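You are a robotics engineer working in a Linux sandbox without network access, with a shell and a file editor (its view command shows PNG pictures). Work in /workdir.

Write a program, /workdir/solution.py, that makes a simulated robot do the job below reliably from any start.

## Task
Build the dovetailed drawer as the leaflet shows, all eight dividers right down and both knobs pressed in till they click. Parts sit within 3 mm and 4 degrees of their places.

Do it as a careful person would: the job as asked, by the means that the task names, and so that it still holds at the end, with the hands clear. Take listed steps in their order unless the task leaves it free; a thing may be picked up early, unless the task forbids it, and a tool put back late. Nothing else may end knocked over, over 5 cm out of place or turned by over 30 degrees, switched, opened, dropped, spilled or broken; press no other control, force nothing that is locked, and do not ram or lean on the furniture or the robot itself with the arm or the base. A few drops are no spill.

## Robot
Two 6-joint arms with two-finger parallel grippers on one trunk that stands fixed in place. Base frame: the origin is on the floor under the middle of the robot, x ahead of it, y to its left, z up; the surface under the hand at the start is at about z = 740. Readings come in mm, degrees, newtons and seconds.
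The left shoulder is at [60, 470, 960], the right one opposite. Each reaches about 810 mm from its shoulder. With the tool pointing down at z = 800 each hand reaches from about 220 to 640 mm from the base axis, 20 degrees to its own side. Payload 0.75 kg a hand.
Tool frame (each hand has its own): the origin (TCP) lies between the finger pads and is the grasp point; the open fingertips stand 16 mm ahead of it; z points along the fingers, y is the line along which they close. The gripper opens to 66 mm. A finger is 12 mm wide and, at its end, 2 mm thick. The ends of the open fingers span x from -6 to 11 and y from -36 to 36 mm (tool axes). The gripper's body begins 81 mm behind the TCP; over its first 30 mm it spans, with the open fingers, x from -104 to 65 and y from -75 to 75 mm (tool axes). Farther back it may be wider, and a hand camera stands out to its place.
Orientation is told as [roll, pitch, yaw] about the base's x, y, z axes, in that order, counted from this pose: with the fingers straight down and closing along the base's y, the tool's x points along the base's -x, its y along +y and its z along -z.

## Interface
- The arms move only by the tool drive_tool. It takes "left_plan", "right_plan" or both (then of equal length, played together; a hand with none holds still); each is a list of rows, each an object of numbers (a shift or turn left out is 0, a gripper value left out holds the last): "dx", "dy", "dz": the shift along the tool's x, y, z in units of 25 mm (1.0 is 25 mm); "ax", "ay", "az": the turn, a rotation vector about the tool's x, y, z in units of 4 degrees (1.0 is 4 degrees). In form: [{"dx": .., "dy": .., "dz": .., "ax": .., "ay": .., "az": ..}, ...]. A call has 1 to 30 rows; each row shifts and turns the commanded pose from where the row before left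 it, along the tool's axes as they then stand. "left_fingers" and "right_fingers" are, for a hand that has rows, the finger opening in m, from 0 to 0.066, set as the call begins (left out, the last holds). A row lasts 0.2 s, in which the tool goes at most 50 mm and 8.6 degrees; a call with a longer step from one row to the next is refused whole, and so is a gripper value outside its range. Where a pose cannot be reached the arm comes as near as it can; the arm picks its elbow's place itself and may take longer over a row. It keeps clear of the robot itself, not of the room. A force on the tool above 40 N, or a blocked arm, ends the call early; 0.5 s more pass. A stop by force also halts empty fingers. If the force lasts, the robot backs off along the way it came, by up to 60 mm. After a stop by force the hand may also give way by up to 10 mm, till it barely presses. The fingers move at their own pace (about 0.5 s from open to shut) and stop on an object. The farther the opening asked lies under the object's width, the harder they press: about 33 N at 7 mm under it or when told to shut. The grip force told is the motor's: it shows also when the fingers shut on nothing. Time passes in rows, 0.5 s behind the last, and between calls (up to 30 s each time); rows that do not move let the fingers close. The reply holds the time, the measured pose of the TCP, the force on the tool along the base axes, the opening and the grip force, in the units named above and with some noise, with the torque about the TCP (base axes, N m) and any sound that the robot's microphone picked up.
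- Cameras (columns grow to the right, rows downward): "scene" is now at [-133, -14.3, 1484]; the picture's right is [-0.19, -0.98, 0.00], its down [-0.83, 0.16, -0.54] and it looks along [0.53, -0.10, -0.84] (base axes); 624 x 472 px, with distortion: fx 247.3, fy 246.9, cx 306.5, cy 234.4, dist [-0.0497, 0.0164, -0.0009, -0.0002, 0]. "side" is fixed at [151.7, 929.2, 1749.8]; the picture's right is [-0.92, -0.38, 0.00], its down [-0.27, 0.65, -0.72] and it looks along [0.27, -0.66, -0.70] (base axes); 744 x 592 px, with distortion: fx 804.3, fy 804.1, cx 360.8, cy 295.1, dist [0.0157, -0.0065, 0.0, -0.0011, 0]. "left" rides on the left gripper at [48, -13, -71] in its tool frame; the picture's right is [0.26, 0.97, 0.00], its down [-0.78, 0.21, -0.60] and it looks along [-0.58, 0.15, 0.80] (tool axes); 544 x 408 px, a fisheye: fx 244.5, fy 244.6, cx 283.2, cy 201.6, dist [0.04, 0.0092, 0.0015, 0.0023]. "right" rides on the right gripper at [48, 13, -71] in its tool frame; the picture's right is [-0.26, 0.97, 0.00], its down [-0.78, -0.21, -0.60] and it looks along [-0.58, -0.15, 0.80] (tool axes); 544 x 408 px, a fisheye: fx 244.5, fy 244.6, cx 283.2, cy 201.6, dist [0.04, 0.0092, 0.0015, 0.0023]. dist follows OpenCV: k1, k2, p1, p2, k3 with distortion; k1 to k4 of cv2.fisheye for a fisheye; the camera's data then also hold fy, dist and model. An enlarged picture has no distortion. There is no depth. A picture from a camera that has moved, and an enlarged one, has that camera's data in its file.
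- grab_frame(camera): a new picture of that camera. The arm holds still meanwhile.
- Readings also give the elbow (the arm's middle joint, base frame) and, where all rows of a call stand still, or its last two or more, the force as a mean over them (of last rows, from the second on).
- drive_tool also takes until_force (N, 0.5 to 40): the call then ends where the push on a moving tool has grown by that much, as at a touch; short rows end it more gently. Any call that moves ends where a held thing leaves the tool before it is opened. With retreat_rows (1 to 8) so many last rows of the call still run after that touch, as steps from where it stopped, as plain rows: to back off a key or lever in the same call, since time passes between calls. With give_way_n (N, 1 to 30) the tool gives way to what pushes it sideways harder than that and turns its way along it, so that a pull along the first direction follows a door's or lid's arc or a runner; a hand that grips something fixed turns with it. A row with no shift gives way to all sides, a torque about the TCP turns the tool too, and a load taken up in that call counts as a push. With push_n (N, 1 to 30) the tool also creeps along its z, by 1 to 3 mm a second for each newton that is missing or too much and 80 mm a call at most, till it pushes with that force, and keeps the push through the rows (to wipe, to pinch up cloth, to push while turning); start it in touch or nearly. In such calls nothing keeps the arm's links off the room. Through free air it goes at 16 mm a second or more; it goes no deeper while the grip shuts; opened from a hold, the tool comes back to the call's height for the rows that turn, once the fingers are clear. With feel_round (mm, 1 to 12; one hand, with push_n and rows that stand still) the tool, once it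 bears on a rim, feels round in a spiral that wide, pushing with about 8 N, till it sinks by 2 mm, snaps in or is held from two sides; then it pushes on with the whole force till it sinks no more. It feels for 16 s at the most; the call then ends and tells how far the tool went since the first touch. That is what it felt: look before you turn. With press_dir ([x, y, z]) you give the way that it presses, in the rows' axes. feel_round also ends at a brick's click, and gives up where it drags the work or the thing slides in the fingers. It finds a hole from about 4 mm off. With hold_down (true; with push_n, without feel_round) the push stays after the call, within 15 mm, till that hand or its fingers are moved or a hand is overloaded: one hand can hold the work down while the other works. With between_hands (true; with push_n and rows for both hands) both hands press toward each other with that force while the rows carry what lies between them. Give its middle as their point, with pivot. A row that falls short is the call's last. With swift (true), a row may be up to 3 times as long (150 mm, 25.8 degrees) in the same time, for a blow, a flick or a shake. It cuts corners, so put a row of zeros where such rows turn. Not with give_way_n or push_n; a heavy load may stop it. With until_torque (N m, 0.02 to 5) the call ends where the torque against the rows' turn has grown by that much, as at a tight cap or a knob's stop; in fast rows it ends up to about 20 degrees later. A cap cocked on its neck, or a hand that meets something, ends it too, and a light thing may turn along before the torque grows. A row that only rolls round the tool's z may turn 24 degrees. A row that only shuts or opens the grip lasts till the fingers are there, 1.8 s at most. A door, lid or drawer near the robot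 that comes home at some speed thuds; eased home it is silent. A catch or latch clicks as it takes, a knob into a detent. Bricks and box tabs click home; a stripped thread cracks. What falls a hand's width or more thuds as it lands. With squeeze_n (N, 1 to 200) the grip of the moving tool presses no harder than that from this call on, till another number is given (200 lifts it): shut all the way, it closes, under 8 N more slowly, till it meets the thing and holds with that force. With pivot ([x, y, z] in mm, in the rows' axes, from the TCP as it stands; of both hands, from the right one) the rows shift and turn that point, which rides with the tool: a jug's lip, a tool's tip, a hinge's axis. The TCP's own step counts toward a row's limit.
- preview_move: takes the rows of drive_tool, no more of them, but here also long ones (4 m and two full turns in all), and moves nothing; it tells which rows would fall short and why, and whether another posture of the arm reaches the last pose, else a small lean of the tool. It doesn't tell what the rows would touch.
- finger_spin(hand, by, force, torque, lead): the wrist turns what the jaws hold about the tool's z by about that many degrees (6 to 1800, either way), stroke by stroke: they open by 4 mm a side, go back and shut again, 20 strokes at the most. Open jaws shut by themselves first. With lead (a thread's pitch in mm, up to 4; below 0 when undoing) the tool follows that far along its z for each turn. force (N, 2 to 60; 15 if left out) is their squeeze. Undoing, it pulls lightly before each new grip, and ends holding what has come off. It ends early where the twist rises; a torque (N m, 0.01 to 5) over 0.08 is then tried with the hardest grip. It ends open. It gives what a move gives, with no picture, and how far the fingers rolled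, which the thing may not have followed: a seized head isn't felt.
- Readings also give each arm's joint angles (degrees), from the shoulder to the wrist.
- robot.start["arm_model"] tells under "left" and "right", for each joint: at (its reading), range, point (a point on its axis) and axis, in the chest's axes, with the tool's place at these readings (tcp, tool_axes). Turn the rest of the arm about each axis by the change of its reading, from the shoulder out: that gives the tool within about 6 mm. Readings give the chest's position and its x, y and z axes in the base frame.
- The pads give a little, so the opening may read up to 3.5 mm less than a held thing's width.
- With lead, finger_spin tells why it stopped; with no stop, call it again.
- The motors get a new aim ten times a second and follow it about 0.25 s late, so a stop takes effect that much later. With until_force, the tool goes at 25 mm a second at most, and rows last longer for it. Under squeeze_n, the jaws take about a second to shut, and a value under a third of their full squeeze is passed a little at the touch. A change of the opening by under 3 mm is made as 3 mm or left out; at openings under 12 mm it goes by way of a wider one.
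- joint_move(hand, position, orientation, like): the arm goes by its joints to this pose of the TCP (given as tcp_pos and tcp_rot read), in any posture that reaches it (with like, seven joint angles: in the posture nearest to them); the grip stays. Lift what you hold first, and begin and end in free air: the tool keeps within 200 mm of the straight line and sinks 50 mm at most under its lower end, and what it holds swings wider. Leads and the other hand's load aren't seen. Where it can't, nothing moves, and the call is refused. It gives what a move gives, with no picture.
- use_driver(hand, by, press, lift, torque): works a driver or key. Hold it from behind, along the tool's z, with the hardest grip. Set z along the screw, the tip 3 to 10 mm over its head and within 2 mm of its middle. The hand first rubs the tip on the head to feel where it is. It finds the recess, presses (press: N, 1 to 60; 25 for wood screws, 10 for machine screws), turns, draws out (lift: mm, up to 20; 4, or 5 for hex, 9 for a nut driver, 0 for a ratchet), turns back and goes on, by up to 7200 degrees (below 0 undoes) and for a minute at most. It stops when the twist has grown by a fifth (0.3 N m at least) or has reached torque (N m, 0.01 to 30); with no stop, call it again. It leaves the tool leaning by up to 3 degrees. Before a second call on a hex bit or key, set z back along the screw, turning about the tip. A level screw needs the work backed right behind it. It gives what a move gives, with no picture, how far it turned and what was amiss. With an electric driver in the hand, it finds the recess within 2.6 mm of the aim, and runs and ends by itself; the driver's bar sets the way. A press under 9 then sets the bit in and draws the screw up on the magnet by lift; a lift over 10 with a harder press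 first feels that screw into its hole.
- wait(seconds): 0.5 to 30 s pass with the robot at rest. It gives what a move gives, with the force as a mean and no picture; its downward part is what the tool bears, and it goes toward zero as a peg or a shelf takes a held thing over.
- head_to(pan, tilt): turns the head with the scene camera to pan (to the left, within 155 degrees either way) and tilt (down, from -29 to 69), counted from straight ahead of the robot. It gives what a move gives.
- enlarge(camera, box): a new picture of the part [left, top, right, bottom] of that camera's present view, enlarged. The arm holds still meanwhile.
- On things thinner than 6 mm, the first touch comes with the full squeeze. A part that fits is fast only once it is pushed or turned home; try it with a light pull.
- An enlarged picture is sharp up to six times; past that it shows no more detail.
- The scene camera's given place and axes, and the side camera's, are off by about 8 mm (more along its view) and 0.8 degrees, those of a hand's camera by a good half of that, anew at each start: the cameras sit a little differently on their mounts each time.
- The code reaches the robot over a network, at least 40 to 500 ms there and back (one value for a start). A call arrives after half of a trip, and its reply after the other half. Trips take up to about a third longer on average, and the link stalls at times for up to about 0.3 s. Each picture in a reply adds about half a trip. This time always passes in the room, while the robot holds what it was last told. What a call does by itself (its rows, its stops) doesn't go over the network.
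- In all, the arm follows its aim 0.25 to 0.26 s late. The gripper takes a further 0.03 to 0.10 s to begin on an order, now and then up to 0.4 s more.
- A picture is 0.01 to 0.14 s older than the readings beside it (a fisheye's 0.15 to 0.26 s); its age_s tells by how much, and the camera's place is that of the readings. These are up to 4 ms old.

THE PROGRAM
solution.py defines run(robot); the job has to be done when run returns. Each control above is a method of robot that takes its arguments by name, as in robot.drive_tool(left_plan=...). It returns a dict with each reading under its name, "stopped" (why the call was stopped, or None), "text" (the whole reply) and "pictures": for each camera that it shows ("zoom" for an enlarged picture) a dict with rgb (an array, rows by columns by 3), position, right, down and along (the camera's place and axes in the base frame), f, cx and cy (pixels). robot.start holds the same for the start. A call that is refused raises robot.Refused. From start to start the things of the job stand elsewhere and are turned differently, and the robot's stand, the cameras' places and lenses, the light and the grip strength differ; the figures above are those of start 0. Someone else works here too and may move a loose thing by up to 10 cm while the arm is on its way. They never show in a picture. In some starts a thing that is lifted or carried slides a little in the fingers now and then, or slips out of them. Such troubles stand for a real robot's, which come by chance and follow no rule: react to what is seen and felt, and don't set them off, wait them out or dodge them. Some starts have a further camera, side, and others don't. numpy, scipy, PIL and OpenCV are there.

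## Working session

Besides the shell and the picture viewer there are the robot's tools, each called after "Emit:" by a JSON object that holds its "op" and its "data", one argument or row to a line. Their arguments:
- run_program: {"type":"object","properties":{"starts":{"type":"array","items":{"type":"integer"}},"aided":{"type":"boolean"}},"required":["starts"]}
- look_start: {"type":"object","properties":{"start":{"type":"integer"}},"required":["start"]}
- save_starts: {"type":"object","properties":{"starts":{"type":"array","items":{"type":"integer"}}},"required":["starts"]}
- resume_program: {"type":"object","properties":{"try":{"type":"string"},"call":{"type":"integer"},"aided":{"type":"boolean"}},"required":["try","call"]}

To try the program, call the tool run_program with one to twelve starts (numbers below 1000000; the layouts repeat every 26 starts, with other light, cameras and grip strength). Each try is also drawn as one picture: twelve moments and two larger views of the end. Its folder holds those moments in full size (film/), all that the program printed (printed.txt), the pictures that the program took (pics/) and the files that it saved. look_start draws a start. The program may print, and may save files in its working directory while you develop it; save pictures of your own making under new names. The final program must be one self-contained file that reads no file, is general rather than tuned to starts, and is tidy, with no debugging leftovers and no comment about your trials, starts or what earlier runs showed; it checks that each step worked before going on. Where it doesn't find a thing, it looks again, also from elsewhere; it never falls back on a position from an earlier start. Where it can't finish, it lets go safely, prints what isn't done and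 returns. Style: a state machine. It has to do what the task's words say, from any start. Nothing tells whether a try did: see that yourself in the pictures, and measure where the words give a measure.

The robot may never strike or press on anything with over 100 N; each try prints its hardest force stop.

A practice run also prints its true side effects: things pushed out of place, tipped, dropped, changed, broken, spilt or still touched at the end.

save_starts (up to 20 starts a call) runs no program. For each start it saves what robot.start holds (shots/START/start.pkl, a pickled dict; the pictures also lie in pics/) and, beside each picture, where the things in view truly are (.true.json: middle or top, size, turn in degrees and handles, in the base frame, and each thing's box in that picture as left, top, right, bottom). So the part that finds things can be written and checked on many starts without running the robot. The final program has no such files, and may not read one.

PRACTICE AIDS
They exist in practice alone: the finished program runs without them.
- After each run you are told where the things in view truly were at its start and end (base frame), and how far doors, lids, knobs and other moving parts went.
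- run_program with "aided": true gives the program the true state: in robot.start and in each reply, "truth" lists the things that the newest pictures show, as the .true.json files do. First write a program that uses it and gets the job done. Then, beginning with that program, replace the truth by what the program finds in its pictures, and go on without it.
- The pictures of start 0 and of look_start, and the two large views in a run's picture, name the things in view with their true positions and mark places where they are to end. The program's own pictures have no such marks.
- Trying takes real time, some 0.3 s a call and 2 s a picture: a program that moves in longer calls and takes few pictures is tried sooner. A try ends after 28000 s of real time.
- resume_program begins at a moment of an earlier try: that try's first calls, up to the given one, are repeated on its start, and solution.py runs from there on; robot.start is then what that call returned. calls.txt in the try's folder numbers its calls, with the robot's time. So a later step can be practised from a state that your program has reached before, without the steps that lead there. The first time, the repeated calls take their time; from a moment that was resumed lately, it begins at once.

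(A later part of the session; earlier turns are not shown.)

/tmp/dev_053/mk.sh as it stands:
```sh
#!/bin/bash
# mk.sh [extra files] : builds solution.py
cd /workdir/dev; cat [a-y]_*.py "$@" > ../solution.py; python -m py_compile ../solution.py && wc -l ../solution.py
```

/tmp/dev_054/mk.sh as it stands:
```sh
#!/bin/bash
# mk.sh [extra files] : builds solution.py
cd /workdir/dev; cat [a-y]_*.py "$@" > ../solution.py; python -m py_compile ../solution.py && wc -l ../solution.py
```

```bash
cd /workdir && cat dev/i_build.py
```

```text
# ---------------------------------------------------------------- the job

class Job:
    """A seat in the drawer, given in the bottom's frame, and the part that is to go there."""

    def __init__(self, name, kind, place):
        self.name, self.kind, self.place = name, kind, place
        self.part = self.grasp = self.origin = None
        self.flip = np.eye(4)
        self.troubles = self.misses = self.mends = self.stopovers = 0
        self.clicked = False


def leaflet():
    """The seats in the leaflet's order. The face goes to the robot's right."""
    quarter, front = np.pi / 2, SHOULDER + THICKNESS["face"]
    return ([Job("the far side", "side", flat(SIDE_AT, 0, 0, quarter)),
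             Job("the near side", "side", flat(-SIDE_AT, 0, 0, -quarter)),
             Job("the back", "back", flat(0, SHOULDER + THICKNESS["back"] / 2, 0, np.pi)),
             Job("the face", "face", flat(0, -SHOULDER - THICKNESS["face"] / 2, 0))]
            + [Job(f"knob {k + 1}", "knob", flat(x, -front, HOLE_HEIGHT, quarter)) for k, x in enumerate((HOLE_AT, -HOLE_AT))]
            + [Job(f"long divider {k + 1}", "long", flat(0, y, FLOOR)) for k, y in enumerate(LONG_AT)]
            + [Job(f"short divider {k + 1}", "short", flat(x, 0, FLOOR, quarter)) for k, x in enumerate(SHORT_AT[::-1])])


class Builder:
    """The state machine: each state does a step, checks it, and returns the next state."""

    MOST_TROUBLES, MOST_MENDS, MOST_DRAGS, MOST_STOPOVERS = 12, 4, 12, 4

    def __init__(self, robot):
        self.rig = Rig(robot)
        self.bench = Bench(self.rig)
        self.jobs, self.done, self.doubtful, self.arm, self.drags = leaflet(), [], [], None, 0
        self.calibrated = self.sited = self.inspected = False

    def step(self, state):
        try:
            return state()
        except (Trouble, ValueError, ArithmeticError, LookupError, cv2.error) as trouble:
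            print(f"{self.job.name}: {trouble}")
            self.job.troubles += 1
            self.job.misses = self.job.misses + 1 if isinstance(trouble, Missing) else 0
            if state == self.give_up:
                return None
            return self.recover if self.job.troubles <= self.MOST_TROUBLES else self.give_up

    # ---- helpers

    @property
    def job(self):
        return self.jobs[0] if self.jobs else self.done[-1]

    @property
    def seat(self):
        return self.bench.seat(self.job.kind, self.job.place) @ self.job.flip

    @property
    def lead(self):
        return self.job.grasp.lead

    def use(self, arm):
        """Sends the other arm out of the way."""
        for other in self.rig.arms:
            if other is not arm and not other.held:
                other.withdraw()
        self.arm = arm
        return arm

    def plan(self, part, job, arms=None, obstacles=()):
        points = edge_points(self.bench.bodies + list(obstacles), part)
        return Grasp.plan(arms or self.rig.arms, part, self.bench.seat(job.kind, job.place), points, job.stopovers)

    def before_grasp(self, distance):
        """The hand comes straight down on a part that stands, and along its fingers on a stray."""
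        T = self.job.part.T @ self.job.grasp.hold
        return T @ pose(-EZ * distance) if self.job.part in self.bench.strays else lifted(T, distance)

    def tool_for(self, shift=(0, 0, 0), pitch=0.0):
        """The tool's pose at which the held part lies at its seat, shifted and pitched in the seat's axes."""
        return self.seat @ pose(shift, turn(EY * pitch)) @ inverse(self.arm.grip)

    def offset(self):
        """Where the part lies from its seat, in the seat's axes."""
        T = inverse(self.seat) @ self.job.part.T
        return np.r_[T[:3, 3], turn_of(T)]

    def end_heights(self):
        """How high the part's two ends stand over its seat."""
        half = min(self.job.part.solid.high[0], SIDE_AT)
        return carry(inverse(self.seat) @ self.job.part.T, [(-half, 0, 0), (half, 0, 0)])[:, 2]

    def on_tails(self):
        """Whether the part is a board that has taken both tails; lifting it then would lift the drawer."""
        return (self.job.kind in ("back", "face") and np.linalg.norm(self.offset()[:2]) < 8
                and self.end_heights().max() < WALL - 4)

    def at_seat(self):
        """Whether the part is at its seat, or some of the way down to it."""
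        offset = self.offset()
        return (np.linalg.norm(offset[:2]) < 14 and np.linalg.norm(offset[3:]) < 10 * DEG
                and abs(offset[2]) < self.job.part.solid.high[2] - 4)

    def move(self, shift, step=2.0, learning=0.0):
        """Moves the held part to a place near its seat; gives where it has got to."""
        self.arm.line(self.tool_for(shift), step, learning=learning)
        return self.offset()

    def home_in(self, via, shift, tolerance=0.5):
        self.arm.home_in(self.tool_for(via), self.tool_for(shift), tolerance)

    def look(self):
        """Looks at the held part and the drawer; gives where the part lies from its seat."""
        self.bench.look(self.arm, [self.job.part] + self.bench.built)
        return self.offset()

    def lower(self, heights, across=0.0):
        """Slides the held part down in stages, and wiggles it where it does not follow."""
        for height in heights:
            wiggle = ((0, 0), (0, 1.5), (0, -1.5), (2, 0), (-2, 0), (0, 0))
            if all(self.move((x, across + y, height), 4)[2] > max(height, 0) + 5 for x, y in wiggle):
                raise Trouble("it sticks on the way down")

    def approach(self, body, holds, opening):
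        """Takes an empty hand over the easiest of these tool poses, which are in the body's axes; gives it."""
        points = edge_points(self.bench.bodies, body)

        def cost(arm, hold):
            room = clearance(body.T @ hold, [opening], points)[0]
            return arm.strain(body.T @ hold, 60) + slant(hold) + (max(0, 3 - room) / 2) ** 2 + 3 * (arm is not self.arm)

        arm, hold = min(((arm, hold) for arm in self.rig.arms for hold in holds), key=lambda option: cost(*option))
        self.use(arm).travel(arm.overhead(body.T @ hold), opening)
        arm.jump(arm.planned)
        self.bench.look(arm, self.bench.built, need=[body])
        return hold

    def drag(self, part, start, end, force):
        """The shut fingers press on a part at one point, and draw it to another."""
        reach = {arm: max(np.linalg.norm((p - arm.chain.shoulder)[:2]) for p in (start, end)) for arm in self.rig.arms}
        arm = self.use(min(reach, key=lambda arm: reach[arm] - 25 * (arm is self.arm)))
        outward = np.arctan2(*((start + end) / 2 - arm.chain.shoulder)[1::-1])
        touch = inverse(part.T) @ pose(start, pointing_out(outward, reach[arm])) @ pose(-EZ * TIP)
        arm.travel(arm.overhead(part.T @ touch), opening=0)
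        self.bench.look(arm, [part])
        arm.line(lifted(part.T @ touch, 12))
        arm.line(lifted(part.T @ touch, 3), 5, learning=0)
        arm.send([arm.aim] * 4, push_n=force)
        shares = np.linspace(0, 1, int(np.linalg.norm(end - start) / 8) + 3)[1:]
        arm.send([pose((end - start) * share) @ arm.aim for share in np.r_[shares, 1]], push_n=force)
        arm.back_off(EZ * 100)

    # ---- making ready

    def begin(self):
        for arm in self.rig.arms:
            arm.jump(arm.rest)
        return self.survey

    def survey(self):
        for arm in self.rig.arms:
            arm.withdraw()
        last = self.bench.bottom.T
        self.bench.survey()
        if len(self.bench.built) == 1 and apart(last, self.bench.bottom.T)[0] > 15:
            self.sited = False
        if self.arm and self.arm.held:
            return self.bring if self.sited else self.stop_over
        return self.choose if self.calibrated else self.calibrate

    def calibrate(self):
        """Each hand looks over the parts from two places; then all that the head has seen is tied to the arms."""
        for arm in self.rig.arms:
            x, y, _ = self.bench.bottom.T[:3, 3]
            for back, aside, height, yaw in ((150, 170, 190, -10), (110, 110, 130, -35)):
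                place = flat(max(x - back, 310), y + arm.side * aside, TABLE + height, arm.side * yaw * DEG)
                self.use(arm).travel(place @ pose(axes=DOWN), 66)
                self.bench.look(arm)
        self.bench.anchor()
        self.calibrated = True
        return self.slide_bottom

    def slide_bottom(self):
        bottom, drag = self.bench.bottom, Sliding(self.bench).plan()
        if drag is None or self.drags >= self.MOST_DRAGS:
            bottom.T, self.sited = flat(*bottom.T[:3, 3], wrap(yaw_of(bottom.T), np.pi)), True
            return self.choose
        self.drags += 1
        start, end, expected = drag
        self.drag(bottom, start, end, 12)
        bottom.T = expected
        self.bench.locate([bottom], 60)
        return self.slide_bottom

    # ---- fetching a part

    def choose(self):
        job, bench = self.job, self.bench
        if bench.lost:
            return self.search
        if not self.sited:
            return self.slide_bottom
        if not self.jobs:
            return self.inspect
        if job.part in bench.built:
            return self.revisit
        loose = [part for part in bench.bodies if part.kind == job.kind and part not in bench.built]
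        strays = [part for part in loose if part in bench.strays]
        for part in strays:
            if not self.plan(part, job).cramped:
                return self.plan_grasp([part])
        if len(strays) == len(loose) and job.kind != "knob" and abs(strays[0].T[2, 1]) > 0.9:
            job.part = strays[0]
            return self.draw_clear
        return self.plan_grasp([part for part in loose if part not in strays] or strays)

    def draw_clear(self):
        """A part lies too close to something for the fingers to get round it: it is drawn to where there is room."""
        part, bench = self.job.part, self.bench
        others = [body for body in bench.bodies if body is not part]
        room = Room([body for body in others if body.corners()[:, 2].max() > part.centre()[2]])
        rim = carry(part.T, box(np.linspace(-1, 1, 25) * part.solid.high[0], [0], (0, part.solid.high[2]))) @ (1, 1j, 0)
        shifts = np.outer((20, 35, 50, 70), np.exp(1j * np.arange(16) * np.pi / 8)).ravel()
        ways = rim + shifts[:, None, None] * np.linspace(0, 1, 6)[:, None]
        reach = np.min([abs(rim.mean() + shifts - complex(*arm.chain.shoulder[:2])) for arm in self.rig.arms], axis=0)
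        costs = (room.lack(ways[:, -1], 25).mean(1) + (room.lack(ways, 2) - room.lack(rim, 2)).max((1, 2))
                 + (240 - ways.real.min((1, 2))).clip(0) + (reach - 560).clip(0) / 15 + abs(shifts) / 30)
        shift = shifts[costs.argmin()]
        start, shift = part.centre() + EZ * THICKNESS[part.kind] / 2, np.array([shift.real, shift.imag, 0])
        self.job.troubles += 1
        self.drag(part, start, start + shift, 8)
        part.T = pose(shift) @ part.T
        bench.lose(part)
        return self.search if self.job.troubles <= self.MOST_TROUBLES else self.give_up

    def plan_grasp(self, parts):
        """Takes the part that is easiest to bring; of two, it also minds which is left for the next seat."""
        grasps = [self.plan(part, self.job) for part in parts]
        costs = np.array([1.1 * grasp.cost for grasp in grasps])
        if len(parts) == 2:
            costs += [self.plan(part, self.jobs[1]).cost for part in parts[::-1]]
        self.job.grasp, self.job.part = grasps[costs.argmin()], parts[costs.argmin()]
        if self.job.grasp.arm is None:
            raise Missing("no hand can take it")
        return self.reach

    def reach(self):
        part, grasp = self.job.part, self.job.grasp
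        arm, stray = self.use(grasp.arm), part in self.bench.strays
        arm.travel(arm.overhead(self.before_grasp(70 * stray)), grasp.opening)
        arm.jump(arm.planned)
        doubts = {part: leeway(5, 3) if arm.other.held else leeway(2, 1.5)} if stray else {}
        self.bench.look(arm, self.bench.group_of(part), doubts, [part])
        return self.take

    def take(self):
        arm, job, part, bench = self.arm, self.job, self.job.part, self.bench
        if part in bench.strays:
            distance, doubt = 32, leeway(1.5, 0.7)
        else:
            distance = part.corners()[:, 2].max() + 6 - arm.lowest(self.before_grasp(0))
            doubt = leeway(np.array([1.5, 0.5, 0]), np.array([0, 0, 0.3]))
        arm.line(self.before_grasp(distance), 10)
        bench.look(arm, doubts={part: doubt}, need=bench.group_of(part))
        arm.home_in(self.before_grasp(7), self.before_grasp(job.troubles % 3), 1.4, 3)
        if (arm.pose - arm.planned)[2, 3] > 7:
            raise Missing("the fingers don't come down round it")
        arm.set_fingers(0)
        if not arm.grips(part):
            raise Missing("the fingers have missed it")
        bench.take_out(part)
        arm.held, arm.grip, job.misses = part, inverse(job.grasp.hold), 0
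        if arm.other.held:
            arm.other.held = None
            arm.other.set_fingers(66)
            arm.other.line(arm.other.planned @ pose(-EZ * 50), 5)
            bench.look(self.use(arm))
            return self.bring
        job.origin = part.T
        return self.lower_board if self.on_tails() else self.lift

    def lift(self):
        """Lifts the part and looks how it hangs. One that has swung down in the fingers is put back, to be taken anew."""
        arm, part, grip, height = self.arm, self.job.part, self.arm.grip, self.arm.planned[2, 3]
        self.lift_out()
        with suppress(Missing):
            if self.bench.look(arm, [part]).placed([part]) > 0.4 * clarity(part) and apart(grip, arm.grip)[1] < 15 * DEG:
                return self.bring
        arm.grip = grip
        arm.line(lifted(arm.planned, height + 2 - arm.planned[2, 3]), 4, learning=0)
        arm.set_fingers(self.job.grasp.opening)
        raise Trouble("it does not hang in the fingers as it was taken")

    def lift_out(self):
        """Lifts the held part; a side or a knob at its seat is first drawn back."""
        arm, outward = self.arm, dict(side=-EY, knob=-EX).get(self.job.kind)
        if outward is not None and np.linalg.norm(self.offset()[:3]) < 14:
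            arm.line(pose(self.seat[:3, :3] @ outward * 16) @ arm.pose, 3, learning=0)
        arm.line(arm.overhead(arm.pose), 10, learning=0)

    def bring(self):
        arm, job = self.use(self.arm), self.job
        job.grasp, job.flip = Grasp(arm, job.part, inverse(arm.grip)), np.eye(4)
        if not job.grasp.from_top:
            return self.hand_over
        limit = Grasp.STOPOVER * (1.3 + job.stopovers)
        if job.grasp.plan_seating(self.seat, edge_points(self.bench.bodies, job.part), limit) >= limit:
            return self.stop_over
        job.flip = job.grasp.flip
        shift = dict(side=-20 * EY, knob=-30 * EX, back=-10 * EY, face=-10 * EY).get(job.kind, np.zeros(3))
< truncated lines 313-427 >
...""How far a divider's leading and trailing ends are from their places: along, aside, and over the rim."""
        ends = np.outer((1, -1), EX) * self.lead * self.job.part.solid.high[0]
        T = inverse(self.seat) @ self.job.part.T
        heights = carry(T, ends)[:, 2] - RIM
        return np.c_[(carry(T, ends - np.outer(heights, EZ)) - ends)[:, :2] * (self.lead, 1), heights]

    def tilted(self, along, heights, sways=(0, 0)):
        """The tool's pose that puts a divider's ends there; the wrist alone sways, as the big joints would stick."""
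        end = self.lead * self.job.part.solid.high[0]
        T = pose((end + along * self.lead, 0, RIM)) @ pose(axes=turn(EY * np.diff(heights) / (2 * end)))
        T = T @ pose((-end, 0, heights[0])) @ inverse(self.arm.grip)
        wrist, yaw = T[:3, 3] - self.arm.chain.palm * T[:3, 2], (sways[0] - sways[1]) / (2 * end)
        return self.seat @ about(wrist, ((sways[0] - yaw * (end - wrist[0])) / (wrist[2] - RIM), 0, yaw)) @ T

    def start_divider(self):
        """The leading end comes down inside the drawer, and is wiped along the wall till it snaps into its groove."""
        arm, heights, aside = self.arm, np.array([-7, 12]), -2.5
        arm.line(self.tilted(-14, heights + 14), 6)
        self.look()
        arm.home_in(self.tilted(-14, heights + 4, [aside] * 2), self.tilted(-5.5, heights, [aside] * 2), 1.2)
        arm.line(self.tilted(0, heights, [aside] * 2), 1.0, learning=0)
        for goal in (3, -4.5, 4.5):
            for _ in range(2):
                if (goal - self.divider_ends()[0, 1]) * np.sign(goal) > 0.8:
                    aside = np.clip(aside + goal - self.divider_ends()[0, 1], -9, 9)
                    arm.line(self.tilted(0.6, heights, [aside] * 2), 1.0, learning=0)
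            arm.line(self.tilted(0.6, heights, [self.divider_ends()[0, 1] - np.sign(goal)] * 2), 1.0, learning=0)
            self.look()
            along, aside, height = self.divider_ends()[0]
            if height > -2:
                break
            if along > -1.5 and abs(aside) < 0.4 * abs(goal):
                return self.level_divider
        raise Trouble("its end does not find the groove")

    def level_divider(self):
        """The trailing end sways while it comes down on the rim, and so finds its groove too."""
        for sway in (2.5, 3.5):
            along = 0.5
            for k, height in enumerate((5, 2, -1, -4, -7, -10)):
                self.arm.line(self.tilted(along, (-10, height), (0, sway * (-1) ** k)), 1.0, learning=0)
                along -= np.clip(self.divider_ends()[0, 0], -1.5, 0)
            self.arm.line(self.tilted(0, (-12, -12)), 1.0, learning=0)
            self.look()
            _, asides, heights = self.divider_ends().T
            if heights.max() < -3.5 and abs(asides[1]) < 2:
                return self.lower_divider
        raise Trouble("one end stands on the rim")

    def lower_divider(self):
        drop = self.job.grasp.drop
        self.lower((20, drop) if drop else (20, 8, -3))
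        self.look()
        if self.end_heights().max() > 8 + drop:
            raise Trouble("it is not down")
        return self.release

    def start_knob(self):
        self.move((-22, 0, 5), 10, 0.3)
        for _ in range(2):
            self.look()
            self.home_in((-21, 0, 2), (-13, 0, 0))
        for shift in ((0, 0, 0), (2, 1.5, -1), (2, -1.5, 1)):
            self.move(shift, 1.5)
            offset = self.look()
            if offset[0] < -8 or np.hypot(*offset[1:3]) > 2:
                break
            if offset[0] > -3:
                return self.release
        raise Trouble("the peg does not go into the hole")

    def release(self):
        arm, job = self.arm, self.job
        arm.set_fingers(job.grasp.release)
        arm.held = None
        self.join()
        arm.line(arm.overhead(arm.pose), 10)
        return self.check

    def join(self):
        job = self.job
        job.part.place, job.mends, job.clicked = job.place @ job.flip, 0, False
        self.bench.built.append(job.part)

    # ---- checking it, and pushing it home

    def revisit(self):
        """Takes a hand back over a part that is in the drawer."""
        if apart(self.arm.pose, self.seat)[0] > 170:
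            self.approach(self.job.part, leanings((0, 0, WALL)), self.arm.opening)
        return self.check

    def check(self):
        job, part, bench = self.job, self.job.part, self.bench
        if job.kind == "side":
            part.T, doubt = flat(*part.T[:2, 3], TABLE, yaw_of(part.T)), leeway(np.array([1.5, 3, 0]), np.array([0, 0, 1]))
        elif job.kind == "knob":
            doubt = leeway(np.array([5, 0.5, 0.5]), 1)
        else:
            doubt = leeway(np.array([1, 1, 3 + 0.6 * abs(self.offset()[2])]), np.array([0, 1.5, 0.4]))
        fit = bench.look(self.arm, bench.built, {part: doubt}, [part])
        if job.kind == "knob" and not job.clicked and fit.placed([part]) < 0.42:
            raise Missing("it does not sit straight in its hole")
        mend, job.misses = self.mend_for(), 0
        if mend and mend != self.retake and job.mends < self.MOST_MENDS:
            job.mends += 1
            return mend
        if mend and (not self.inspected or job.kind == "knob" and not job.clicked):
            return self.retake
        if mend:
            self.doubtful.append(job)
        bench.confirm(part)
        self.done.append(self.jobs.pop(0))
        return self.choose

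    def mend_for(self):
        """The state that brings a part home from where it lies; None if it is home."""
        kind, (along, across, height, _, _, yaw) = self.job.kind, self.offset()
        if kind == "side":
            if abs(along) > 5:
                return self.retake
            if abs(yaw) > 0.5 * DEG and across > -3.5:
                return self.slide_side
            return self.push_wall if across < -1.5 - 0.3 * self.job.mends else None
        if kind == "knob":
            if along < -9 or np.hypot(across, height) > 3:
                return self.retake
            return self.pinch_knob if along < -0.7 or not (self.job.clicked or self.job.mends) else None
        highest = self.end_heights().max()
        if highest > 2 + 0.5 * self.job.mends:
            return self.press_down if highest < self.job.part.solid.high[2] - 4 else self.retake
        return self.push_wall if kind == "face" and self.job.mends == 0 and self.bench.slack() > 2.3 else None

    def push_wall(self):
        """One fingertip pushes low on the outside, while the other stays clear of what is inside.

        The trunk leaves no room to push on the near side, so the bottom is pushed into it from the far side."""
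        part, bench, (along, across) = self.job.part, self.bench, self.offset()[:2]
        wall, height, roll = (bench.built[1], 8, 9) if part.kind == "side" else (part, 28, 32)
        outside = wall.solid.low[1]
        hold = self.approach(wall, leanings((0, outside - 7, height), roll, 33), 66)
        arm, start = self.arm, wall.T @ hold
        arm.line(lifted(start, 12), 10, learning=0.7)
        arm.line(start, 4)
        arm.line(pose(wall.T[:3, 1] * (13 - across)) @ start, 1.5, learning=0)
        pushed = (arm.pose[:3, 3] - start[:3, 3]) @ wall.T[:3, 1] - 7
        arm.line(pose(-wall.T[:3, 1] * 12) @ arm.planned, 3, learning=0)
        arm.line(arm.overhead(arm.planned), 10)
        put(bench.built, pose(wall.T[:3, 1] * max(0, pushed + across * (wall is part))) @ bench.bottom.T)
        part.T = self.seat @ pose(EX * along)
        return self.check

    def slide_side(self):
        """A corner of the tongue stands on the root of a tail: the side is drawn along till the corner drops in."""
        side, way = self.job.part, -np.sign(self.offset()[5])
        opening = THICKNESS["side"] + 16
        hold = self.approach(side, [hold for hold, _ in Grasp.holds(side)], opening)
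        arm = self.arm
        arm.line(lifted(side.T @ hold, 12), 10, learning=0.7)
        arm.line(side.T @ hold, 4)
        arm.set_fingers(0)
        gripped, distance = arm.pose, max(0, -way * self.offset()[0]) + 1.2
        for extra in (0, 1, 2):
            arm.line(side.T @ pose(((distance + extra) * way, 0, -1)) @ hold, 0.8, learning=0)
            if (arm.pose - gripped)[:3, 3] @ side.T[:3, 0] * way > distance - 0.8:
                break
        arm.set_fingers(opening)
        arm.line(arm.overhead(arm.planned), 10)
        side.T = side.T @ pose(-EX * self.offset()[0])
        return self.push_wall

    def pinch_knob(self):
        """One finger goes inside the face and one behind the knob, so that the drawer isn't pushed along."""
        knob = self.job.part
        middle = (THICKNESS["face"] - self.offset()[0] + knob.solid.low[0]) / 2 + 1
        knob.T = self.seat @ pose(EX * self.offset()[0])
        hold = self.approach(knob, [flat(middle, 0, 0, np.pi / 2) @ T for T in leanings((0, 0, -6))], 66)
        self.arm.line(knob.T @ hold, 6)
        clicks = self.rig.clicks
        self.arm.set_fingers(0, 6)
        self.arm.set_fingers(66)
        self.job.clicked |= self.rig.clicks > clicks
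        self.arm.line(self.arm.overhead(self.arm.planned), 10)
        knob.T = self.seat
        return self.check

    def press_down(self):
        """The shut fingers press on the higher end, or near the middle."""
        part, (first, second) = self.job.part, self.end_heights()
        along = 19.5 if abs(first - second) < 3 else np.sign(second - first) * (58 if part.kind == "short" else 98)
        top = (along, 0, part.solid.high[2])
        hold = self.approach(part, [flat(*top, np.pi / 2) @ T for T in leanings((0, 0, 0))] + leanings(top), 0)
        self.arm.line(lifted(part.T @ hold, 10), 10, learning=0.7)
        self.arm.line(lifted(part.T @ hold, 2), 3, learning=0)
        self.arm.send([self.arm.aim] * 15, push_n=15)
        self.arm.back_off(EZ * 90)
        part.T = between(part.T, self.seat, 0.7)
        return self.check

    def retake(self):
        print(f"{self.job.name}: it is not at its seat")
        self.job.troubles += 1
        return self.plan_grasp([self.job.part]) if self.job.troubles <= self.MOST_TROUBLES else self.give_up

    # ---- ending, and getting out of trouble

    def inspect(self):
        """Checks the boards, knobs and dividers once more, now that all are in; the face comes last."""
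        if self.inspected:
            return self.finish
        self.inspected, self.jobs, self.done = True, self.done[:3:-1] + self.done[2:4], self.done[:2]
        for job in self.jobs:
            job.mends = 0
        return self.choose

    def finish(self):
        self.use(None)
        print("Not sure to be home: " + ", ".join(job.name for job in self.doubtful) if self.doubtful else "The drawer is built.")
        return None

    def recover(self):
        """Takes the hand, with what it holds, out of the work the way it came; then tries again."""
        arm, job, bench = self.arm, self.job, self.bench
        if arm is None:
            return self.survey
        for holder in self.rig.arms:
            if holder.held and not holder.grips(holder.held):
                bench.lose(holder.held)
                holder.held = None
        if arm.held and self.on_tails():
            return self.lower_board if job.troubles % 3 else self.release
        if arm.held:
            self.lift_out()
        else:
            if arm.opening > 3 and arm.squeeze > 5:
                arm.set_fingers(arm.opening + 12)
            if job.part in bench.strays:
                arm.line(arm.pose @ pose(-EZ * 40), 6, learning=0)
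            arm.line(arm.overhead(arm.pose), 6, learning=0)
        arm.jump(arm.planned)
        if arm.other.held:
            bench.take_out(job.part)
            arm = self.use(arm.other)
        fast = job.clicked if job.kind == "knob" else job.part in bench.confirmed
        if job.part and job.misses > 1 and not arm.held and not fast:
            job.misses = 0
            bench.lose(job.part)
        return self.bring if arm.held and job.troubles % 3 else self.survey

    def search(self):
        """Finds a part that has fallen: roughly with the head, then with a hand too, each time from another side."""
        job, bench, part = self.job, self.bench, self.bench.lost[0]
        self.use(None)
        last, reach = part.T, 60 + 30 * job.troubles
        likely = [last] + [job.origin] * (part is job.part and job.origin is not None)
        head = bench.zoom_round(part, reach)
        if Fallen([head], part, bench.bodies, reach, bench.table_rim).find(likely) > 0.5:
            likely, reach = likely + [part.T], 30
            head = bench.zoom_round(part, reach)
        else:
            part.T = last
        arm = self.use(min(self.rig.arms, key=lambda arm: np.linalg.norm(part.centre() - arm.chain.shoulder)))
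        outward = np.arctan2(*(part.centre() - arm.chain.shoulder)[1::-1]) + (25, 0, -25)[job.troubles % 3] * DEG
        back = pose(np.array([0.6, 0, -0.5]) * part.solid.high[0] - 110 * EZ)
        looks = [arm.overhead(flat(*part.centre(), outward) @ pose(axes=turn(EY * tilt * DEG) @ DOWN) @ back) for tilt in range(-50, 31, 10)]
        arm.travel(min(looks, key=lambda T: arm.strain(T) + slant(T) + max(0, 280 - T[0, 3])), 66)
        hand = bench.look(arm).views[0]
        if Fallen([hand, head], part, bench.bodies, reach, bench.table_rim).find(likely) < 0.45:
            part.T = last
            raise Trouble(f"the fallen {part.kind} is not to be seen")
        if part.kind == "knob":
            along = part.T[:3, 0]
            across = unit(np.cross(EZ + 0.1 * unit(arm.chain.shoulder - part.centre()) * (along[2] > 0.7), along))
            part.T = pose(part.T[:3, 3], np.c_[along, across, np.cross(along, across)])
        elif part.kind in BOARDS and abs(part.T[2, 2]) < 0.8:
            lie_right_way([hand, head], part, bench.bodies)
        elif part.kind in BOARDS:
            part.T = part.T @ about(part.solid.middle, EY * np.pi * (part.T[2, 2] < 0))
            face_right_way([hand, head], part)
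        bench.add_stray(part)
        if part is job.part and self.at_seat():
            bench.take_out(part)
            self.join()
        return self.choose

    def give_up(self):
        """Lets go of what a hand holds, at a free place or where it was taken, and takes the hands away."""
        print("Not done: " + ", ".join(job.name for job in self.jobs))
        for arm in self.rig.arms:
            if arm.held and arm.grips(arm.held):
                self.use(arm)
                if self.on_tails():
                    self.release()
                else:
                    self.lift_out()
                    self.set_down(next(self.places_to_stand(), self.job.origin))
            arm.held = None
        self.use(None)
        return None


def run(robot):
    builder = Builder(robot)
    state = builder.begin
    while state:
        state = builder.step(state)
```

```bash
cd /workdir && sed -n 305,432p dev/i_build.py; echo ------; cat /tmp/x.py; echo -----; cat dev/z_dev.py; cp -r dev /tmp/dev_057; dev/mk.sh z_dev.py /tmp/x.py
```

```text
        job.grasp, job.flip = Grasp(arm, job.part, inverse(arm.grip)), np.eye(4)
        if not job.grasp.from_top:
            return self.hand_over
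        limit = Grasp.STOPOVER * (1.3 + job.stopovers)
        if job.grasp.plan_seating(self.seat, edge_points(self.bench.bodies, job.part), limit) >= limit:
            return self.stop_over
        job.flip = job.grasp.flip
        shift = dict(side=-20 * EY, knob=-30 * EX, back=-10 * EY, face=-10 * EY).get(job.kind, np.zeros(3))
        arm.travel(arm.overhead(self.tool_for(shift)))
        self.look()
        if apart(inverse(job.grasp.hold), arm.grip)[1] > 10 * DEG:
            raise Trouble("it has turned in the fingers")
        return dict(side=self.stand_side, back=self.start_board, face=self.start_board, knob=self.start_knob,
                    long=self.start_divider, short=self.start_divider)[job.kind]

    def hand_over(self):
        """A part that was taken by its edges or its foot is held out, so that the other hand can take its top."""
        giver, taker, part = self.arm, self.arm.other, self.job.part

        def cost(T):
            given, taken = T @ inverse(giver.grip), [T @ flat(0, 0, WALL, yaw) @ pose(axes=DOWN) for yaw in (0, np.pi)]
            return (giver.strain(given) + min(map(taker.strain, taken)) + (slant(given) ** 2 + slant(taken[0]) ** 2) / 10
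                    + 10 * given[1, 2] * giver.side)

        shown = min((flat(410, 0, TABLE + 190, yaw) @ pose(axes=turn(EX * roll * DEG)) @ pose(-part.solid.middle)
                     for yaw in (0, np.pi) for roll in range(-90, 91, 15)), key=cost)
        giver.travel(shown @ inverse(giver.grip))
        self.bench.look(giver)
        self.job.grasp = self.plan(part, self.job, [taker], giver.fingers(giver.pose, BLADES, "finger"))
        if self.job.grasp.arm is None:
            raise Trouble("the other hand can't take it")
        self.bench.add_stray(part)
        return self.reach

    def stop_over(self):
        """The hold does not serve at the seat: the part is stood at a free place, and taken anew."""
        part, options = self.job.part, []
        for place in self.places_to_stand():
            others = edge_points(self.bench.bodies, part)
            options.append((Grasp.plan(self.rig.arms, Body(part.kind, place), self.seat, others, 0).cost, place))
            if options[-1][0] < 15 or len(options) == 40:
                break
        self.job.stopovers += 1
        if not options or self.job.stopovers > self.MOST_STOPOVERS:
            raise Trouble("it can't be brought to its seat")
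        self.set_down(min(options, key=lambda option: option[0])[1])
        return self.choose

    def places_to_stand(self):
        arm, points = self.arm, edge_points(self.bench.bodies, self.arm.held)
        grasp = Grasp(arm, arm.held, inverse(arm.grip))
        return (place for place in self.bench.free_places(arm.held)
                if arm.strain(place @ grasp.hold, 50) < 10 and grasp.room(place, points)[0] < 5)

    def set_down(self, place):
        arm, part = self.arm, self.arm.held
        arm.travel(lifted(place @ inverse(arm.grip), 22))
        with suppress(Missing):
            self.bench.look(arm)
        arm.home_in(lifted(place @ inverse(arm.grip), 12), lifted(place @ inverse(arm.grip), 5), 0.8)
        arm.line(lifted(place @ inverse(arm.grip), -2), 1.5, learning=0)
        arm.set_fingers(min(66, arm.opening + 16))
        arm.held, part.T = None, pose(np.r_[part.T[:2, 3], place[2, 3]], place[:3, :3])
        self.bench.add_stray(part)
        arm.line(arm.overhead(arm.pose), 6)

    # ---- fitting it

    def stand_side(self):
        """Standing by itself, the side has its groove at just the tongue's height."""
        self.move((0, -16, 9), 10, 0.3)
        self.look()
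        self.home_in((0, -13, 8), (0, -9, 3), 0.7)
        aim = 0
        for _ in range(4):
            along, _, height = self.move((aim, -8, -2), 1.5)[:3]
            if height > 4:
                raise Trouble("it does not come down on the table")
            if abs(along) < 0.35:
                break
            aim -= 0.7 * along
        return self.release

    def start_board(self):
        along = (0, 1.5, -1.5)[self.job.troubles % 3]
        self.move((along, -5, WALL + 10), 6, 0.3)
        self.look()
        self.home_in((along, -3.5, WALL + 10), (along, -0.6, WALL + 2.5))
        self.move((along, -0.2, WALL - 10), 1.5)
        self.look()
        return self.lower_board if self.on_tails() else self.catch_second_tail

    def catch_second_tail(self):
        """Where the sides stand a little too far apart, the board draws the one that it has caught to the other."""
        for along in (2, 4, -2):
            first, second = self.end_heights()
            if min(first, second) > WALL - 3:
                break
            toward = np.sign(second - first)
            for shift in (self.offset()[0], toward * along):
                self.arm.line(self.tool_for((shift, -0.2, WALL - 1), -toward * 7 / SIDE_AT), 1.0, learning=0)
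            self.move((toward * along, -0.2, WALL - 10), 1.5)
            self.look()
            if self.on_tails():
                return self.lower_board
        raise Trouble("it stands on the tails")

    def lower_board(self):
        """On the way the board draws the sides out a little, as it would else catch on the bottom's edge."""
        self.lower([height for height in (36, 26) if height < self.offset()[2]] + [17], -0.5)
        corners = carry(inverse(self.seat) @ self.bench.bottom.T, box((-115, 115), (-SHOULDER, SHOULDER), [0]))
        gap = corners[:, 1].min() - self.job.part.solid.high[1]
        across = self.move((0, min(0, gap) - 3.5 - self.job.troubles % 3, 17), 1)[1] + 1.2
        self.move((0, across, 17), 1)
        self.lower((6, -2), across)
        self.move((0, 3, -1), 1)
        self.look()
        if self.end_heights().max() > 3:
            raise Trouble("it is not down")
        return self.release

    def divider_ends(self):
        """How far a divider's leading and trailing ends are from their places: along, aside, and over the rim."""
        ends = np.outer((1, -1), EX) * self.lead * self.job.part.solid.high[0]
        T = inverse(self.seat) @ self.job.part.T
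        heights = carry(T, ends)[:, 2] - RIM
        return np.c_[(carry(T, ends - np.outer(heights, EZ)) - ends)[:, :2] * (self.lead, 1), heights]

------
STOP=lambda b,s: b.rig.robot.n>2200
-----

# ================================================================ dev harness
import pickle,time,io,os,traceback
np.set_printoptions(precision=1,suppress=True,linewidth=200,floatmode='fixed',sign=' ')
D6=np.array([1,1,1,1/DEG,1/DEG,1/DEG])
class Proxy:
    def __init__(s,robot,n): s.r,s.n,s.start,s.Refused=robot,n,robot.start,robot.Refused
    def __getattr__(s,k):
        f=getattr(s.r,k)
        def g(**a):
            s.n+=1; r=f(**a)
            if r.get('stopped'): print('   STOP',s.n,r['stopped'])
            for key in r:
                if key not in s.r.start and key not in ('stopped','text','pictures','truth') and 'mean' not in key and 'allow a turn' not in key and k not in ('grab_frame','enlarge'): print('   NOTE',s.n,key,str(r[key])[:200])
            return r
        return g
import builtins
_LOG=open('log.txt','w') if __name__!='__main__' and 'load' not in globals() else None
def print(*a,**k):
    if _LOG: builtins.print(*a,**k,file=_LOG,flush=True)
    else: builtins.print(*a,**k)
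def _shared():
    d={('solid',k):v for k,v in SOLIDS.items()}
    d.update({('cls',k):v for k,v in globals().items() if isinstance(v,type) and v.__module__==__name__})
    d.update({('f',k):v for k,v in FINGERS.items()}); d.update({('palm',0):PALM,('link',0):LINK,('deck',0):DECK})
    return d
def dump(state,robot,name):
    ids={id(v):k for k,v in _shared().items()}; ids[id(robot)]=('robot',0)
    class P(pickle.Pickler):
        def persistent_id(s,o):
            if isinstance(o,np.ndarray) and o.ndim==3 and o.size>1e5: return ('big',0)
            return ids.get(id(o))
    with open(name,'wb') as f: P(f).dump(state)
def undump(f,robot):
    d=_shared(); d['robot',0]=robot; d['big',0]=None
    class U(pickle.Unpickler):
        def persistent_load(s,k): return d[tuple(k)]
    return U(f).load()
def draw(view,fit):
    im=np.clip(view.rgb,0,255).astype(np.uint8)[:,:,::-1].copy()
    for e in fit.edges:
        if e.view is view:
            for (u,v),s in zip(view.pixels(e.points()),e.support()):
                cv2.circle(im,(int(u*16),int(v*16)),12,(0,255,0) if s>.5 else (255,255,0) if s>.2 else (0,0,255),-1,cv2.LINE_AA,4)
    return im
CUR={}
def status():
    b=CUR.get('b'); o=''
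    try:
        if b.arm and b.arm.held: o=' off '+str(b.offset()*D6)
    except Exception: pass
    return o
_look=Bench.look
def look(self,arm,*a,**k):
    T0,G0,t=arm.pose,arm.grip,time.time(); n=self.rig.robot.n
    if DUMP_LOOKS: dump((self,arm,a,k),self.rig.robot,f'lk_{n:04d}.pkl')
    try: fit=_look(self,arm,*a,**k)
    except Trouble as e: print('  look',n,'FAILED',e); raise
    part=CUR['b'].jobs[0].part if CUR['b'].jobs else None
    print('  look',n,'corr',twist(T0,arm.pose)*D6,'sup',' '.join('%.2f'%fit.support(view=v)[0] for v in fit.views),*(['part %.2f/%d'%fit.support([part]),'pl %.2f'%fit.placed([part]),'foc %.2f'%fit.placed([b for b in (a[0] if a else ()) if b is not arm.held])] if part else []),*(['grip',twist(np.eye(4),arm.grip@inverse(G0))*D6] if arm.held else []),status(),'%.0fs'%(time.time()-t))
    with open('groups.txt','a') as f: f.write(repr((n,[(g[0].kind,round(float(fit.support(g)[0]),2),fit.support(g)[1]) for g in self.groups if fit.support(g)[1]]))+'\n')
    ims=[draw(v,fit) for v in fit.views]; h=ims[0].shape[0]
    cv2.imwrite(f'L_{n:04d}.jpg',np.hstack([cv2.resize(i,(i.shape[1]*h//i.shape[0],h),interpolation=cv2.INTER_AREA) for i in ims]),[1,88])
    return fit
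Bench.look=look
_mend=Builder.mend_for
def mend_for(self,*a):
    m=_mend(self,*a); print('checked',self.job.name,self.offset()*D6,self.end_heights(),'slack %.1f'%self.bench.slack() if self.job.kind=='face' else '','->',m and m.__name__); return m
Builder.mend_for=mend_for
_follow=Arm.follow
def follow(self,path,*a,**k):
    q0=self.q
    try: _follow(self,path,*a,**k)
    finally:
        with open('moves.txt','a') as f: f.write(repr((self.rig.robot.n,self.hand,k.get('learning',.3)>0,self.held.kind if self.held else '',[np.round(v/DEG,3).tolist() for v in (q0,path[-1],self.q,self.chain.joints(self.aim),self.heading*DEG)]))+'\n')
        if VERBOSE: print('  move',self.rig.robot.n,self.hand[0],len(path),'miss',twist(self.calibration.tool(path[-1]),self.pose)*D6,'F',np.round(self.rig.reply[self.hand+'_contact_force']),'w',self.opening,status())
Arm.follow=follow
VERBOSE=True; DUMP_LOOKS=True; RESUME=None; STOP=lambda b,state:False; PATCH=lambda b,state:state
def run(robot):
    t=time.time()
    if RESUME:
        robot=Proxy(robot,RESUME[1]); state=undump(io.BytesIO(RESUME[0]),robot); b=state.__self__
        CUR["b"]=b; state=PATCH(b,state)
    else:
        robot=Proxy(robot,0); b=Builder(robot); state=b.begin
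    CUR['b']=b
    while state and not STOP(b,state):
        dump(state,robot,f'ck_{robot.n:04d}_{state.__name__}.pkl')
        print(f'[{robot.n}] {state.__name__}',b.jobs[0].name if b.jobs else '','t=%.0f real=%.0f'%(b.rig.reply['t'],time.time()-t))
        if state.__name__=='reach':
            g=b.job.grasp; print('  grasp',g.arm.hand,'tilt %.0f at %.0f open %.0f/%.0f cost %.1f'%(np.arcsin(g.hold[0,2])/DEG,carry(g.hold,(2.5,0,TIP))[0],g.opening,g.release,g.cost),'drop',g.drop,'top',g.from_top,'inner',(lambda S:(S[:3,3]-g.arm.chain.shoulder)@S[:3,0]*g.lead<0)(b.bench.seat(b.job.kind,b.job.place)@g.flip),'unseen',g.hold[0,0]*g.lead<0)
        try: state=b.step(state) if hasattr(b,'step') else state()
        except Exception:
            print(traceback.format_exc()[-900:]); builtins.print(traceback.format_exc()[-400:]); break
    print('END real %.0f'%(time.time()-t)); builtins.print('END real %.0f left %d'%(time.time()-t,len(b.jobs)),[(j.name,j.troubles) for j in b.done+b.jobs if j.troubles])
_step=Builder.step
def step(self,state):
    def f():
        try: return state()
        except Trouble: raise
        except Exception: print('Error',traceback.format_exc()[-900:]); builtins.print(traceback.format_exc()[-400:]); raise
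    class S:
        def __call__(s): return f()
        def __eq__(s,o): return state==o
    return _step(self,S())
Builder.step=step
DROPS=None
_lift=Builder.lift_out
def lift_out(self):
    j=self.job; arm=self.arm
    if DROPS and not j.troubles and not j.stopovers and DROPS(self):
        r=np.random.default_rng(int(abs(arm.pose[0,3])*1000)); h=r.uniform(25,75); T=lifted(arm.pose,h); arm.line(T,10,learning=0)
        v=r.normal(size=3)*(14,4,6)*DEG*min(1,h/60); s=r.normal(size=3)*(12,12,0)*(h>45); print('   DROP',j.name,'h %.0f'%h,v/DEG,s)
        arm.line(pose(s)@about(arm.held.centre(),arm.held.T[:3,:3]@v)@T,10,learning=0)
        arm.set_fingers(40); arm.set_fingers(0); raise Trouble('dropped on purpose')
    _lift(self)
Builder.lift_out=lift_out
_find=Fallen.find
def ffind(self,*a):
    s=_find(self,*a); p=self.part; print('   fallen',p.kind,'%.2f'%s,p.centre(),Rotation.from_matrix(p.T[:3,:3]).as_euler('ZYX',degrees=True))
    if _LOG and len(self.views)>1:
        fit=Fit(self.views,[p],self.others); fit.gather(4); [e.search(4) for e in fit.edges]; ims=[draw(v,fit) for v in self.views]; h=ims[0].shape[0]
        cv2.imwrite(f'F_{CUR["b"].rig.robot.n:04d}.jpg',np.hstack([cv2.resize(i,(i.shape[1]*h//i.shape[0],h),interpolation=cv2.INTER_AREA) for i in ims]),[1,88])
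    return s
Fallen.find=ffind
_de=Builder.look
def _lk(self):
    r=_de(self)
    if self.job.kind in('long','short'): print('     ends',self.divider_ends().ravel())
    return r
Builder.look=_lk

MOVES=None
def _shift(b,group,what):
    r=np.random.default_rng(int(abs(group[0].T[0,3])*1000)); a=r.uniform(0,2*np.pi); d=r.uniform(10,100); yaw=r.normal()*10
    T=pose((d*np.cos(a),d*np.sin(a),0))@about(group[0].T[:3,3],EZ*yaw*DEG)@group[0].T
    if T[0,3]>300: print('   MOVED',what,'%.0f at %.0f yaw %.0f'%(d,a/DEG,yaw)); put(group,T)
_pg=Builder.plan_grasp
def plan_grasp(self,parts):
    j=self.job
    if MOVES and not j.troubles and not j.stopovers and MOVES(self): _shift(self,self.bench.group_of(parts[0]),j.name)
    return _pg(self,parts)
Builder.plan_grasp=plan_grasp
_cal=Builder.calibrate
def calibrate(self):
    r=_cal(self)
    if MOVES and MOVES(self): _shift(self,self.bench.built,'bottom')
    return r
Builder.calibrate=calibrate
2612 ../solution.py
```

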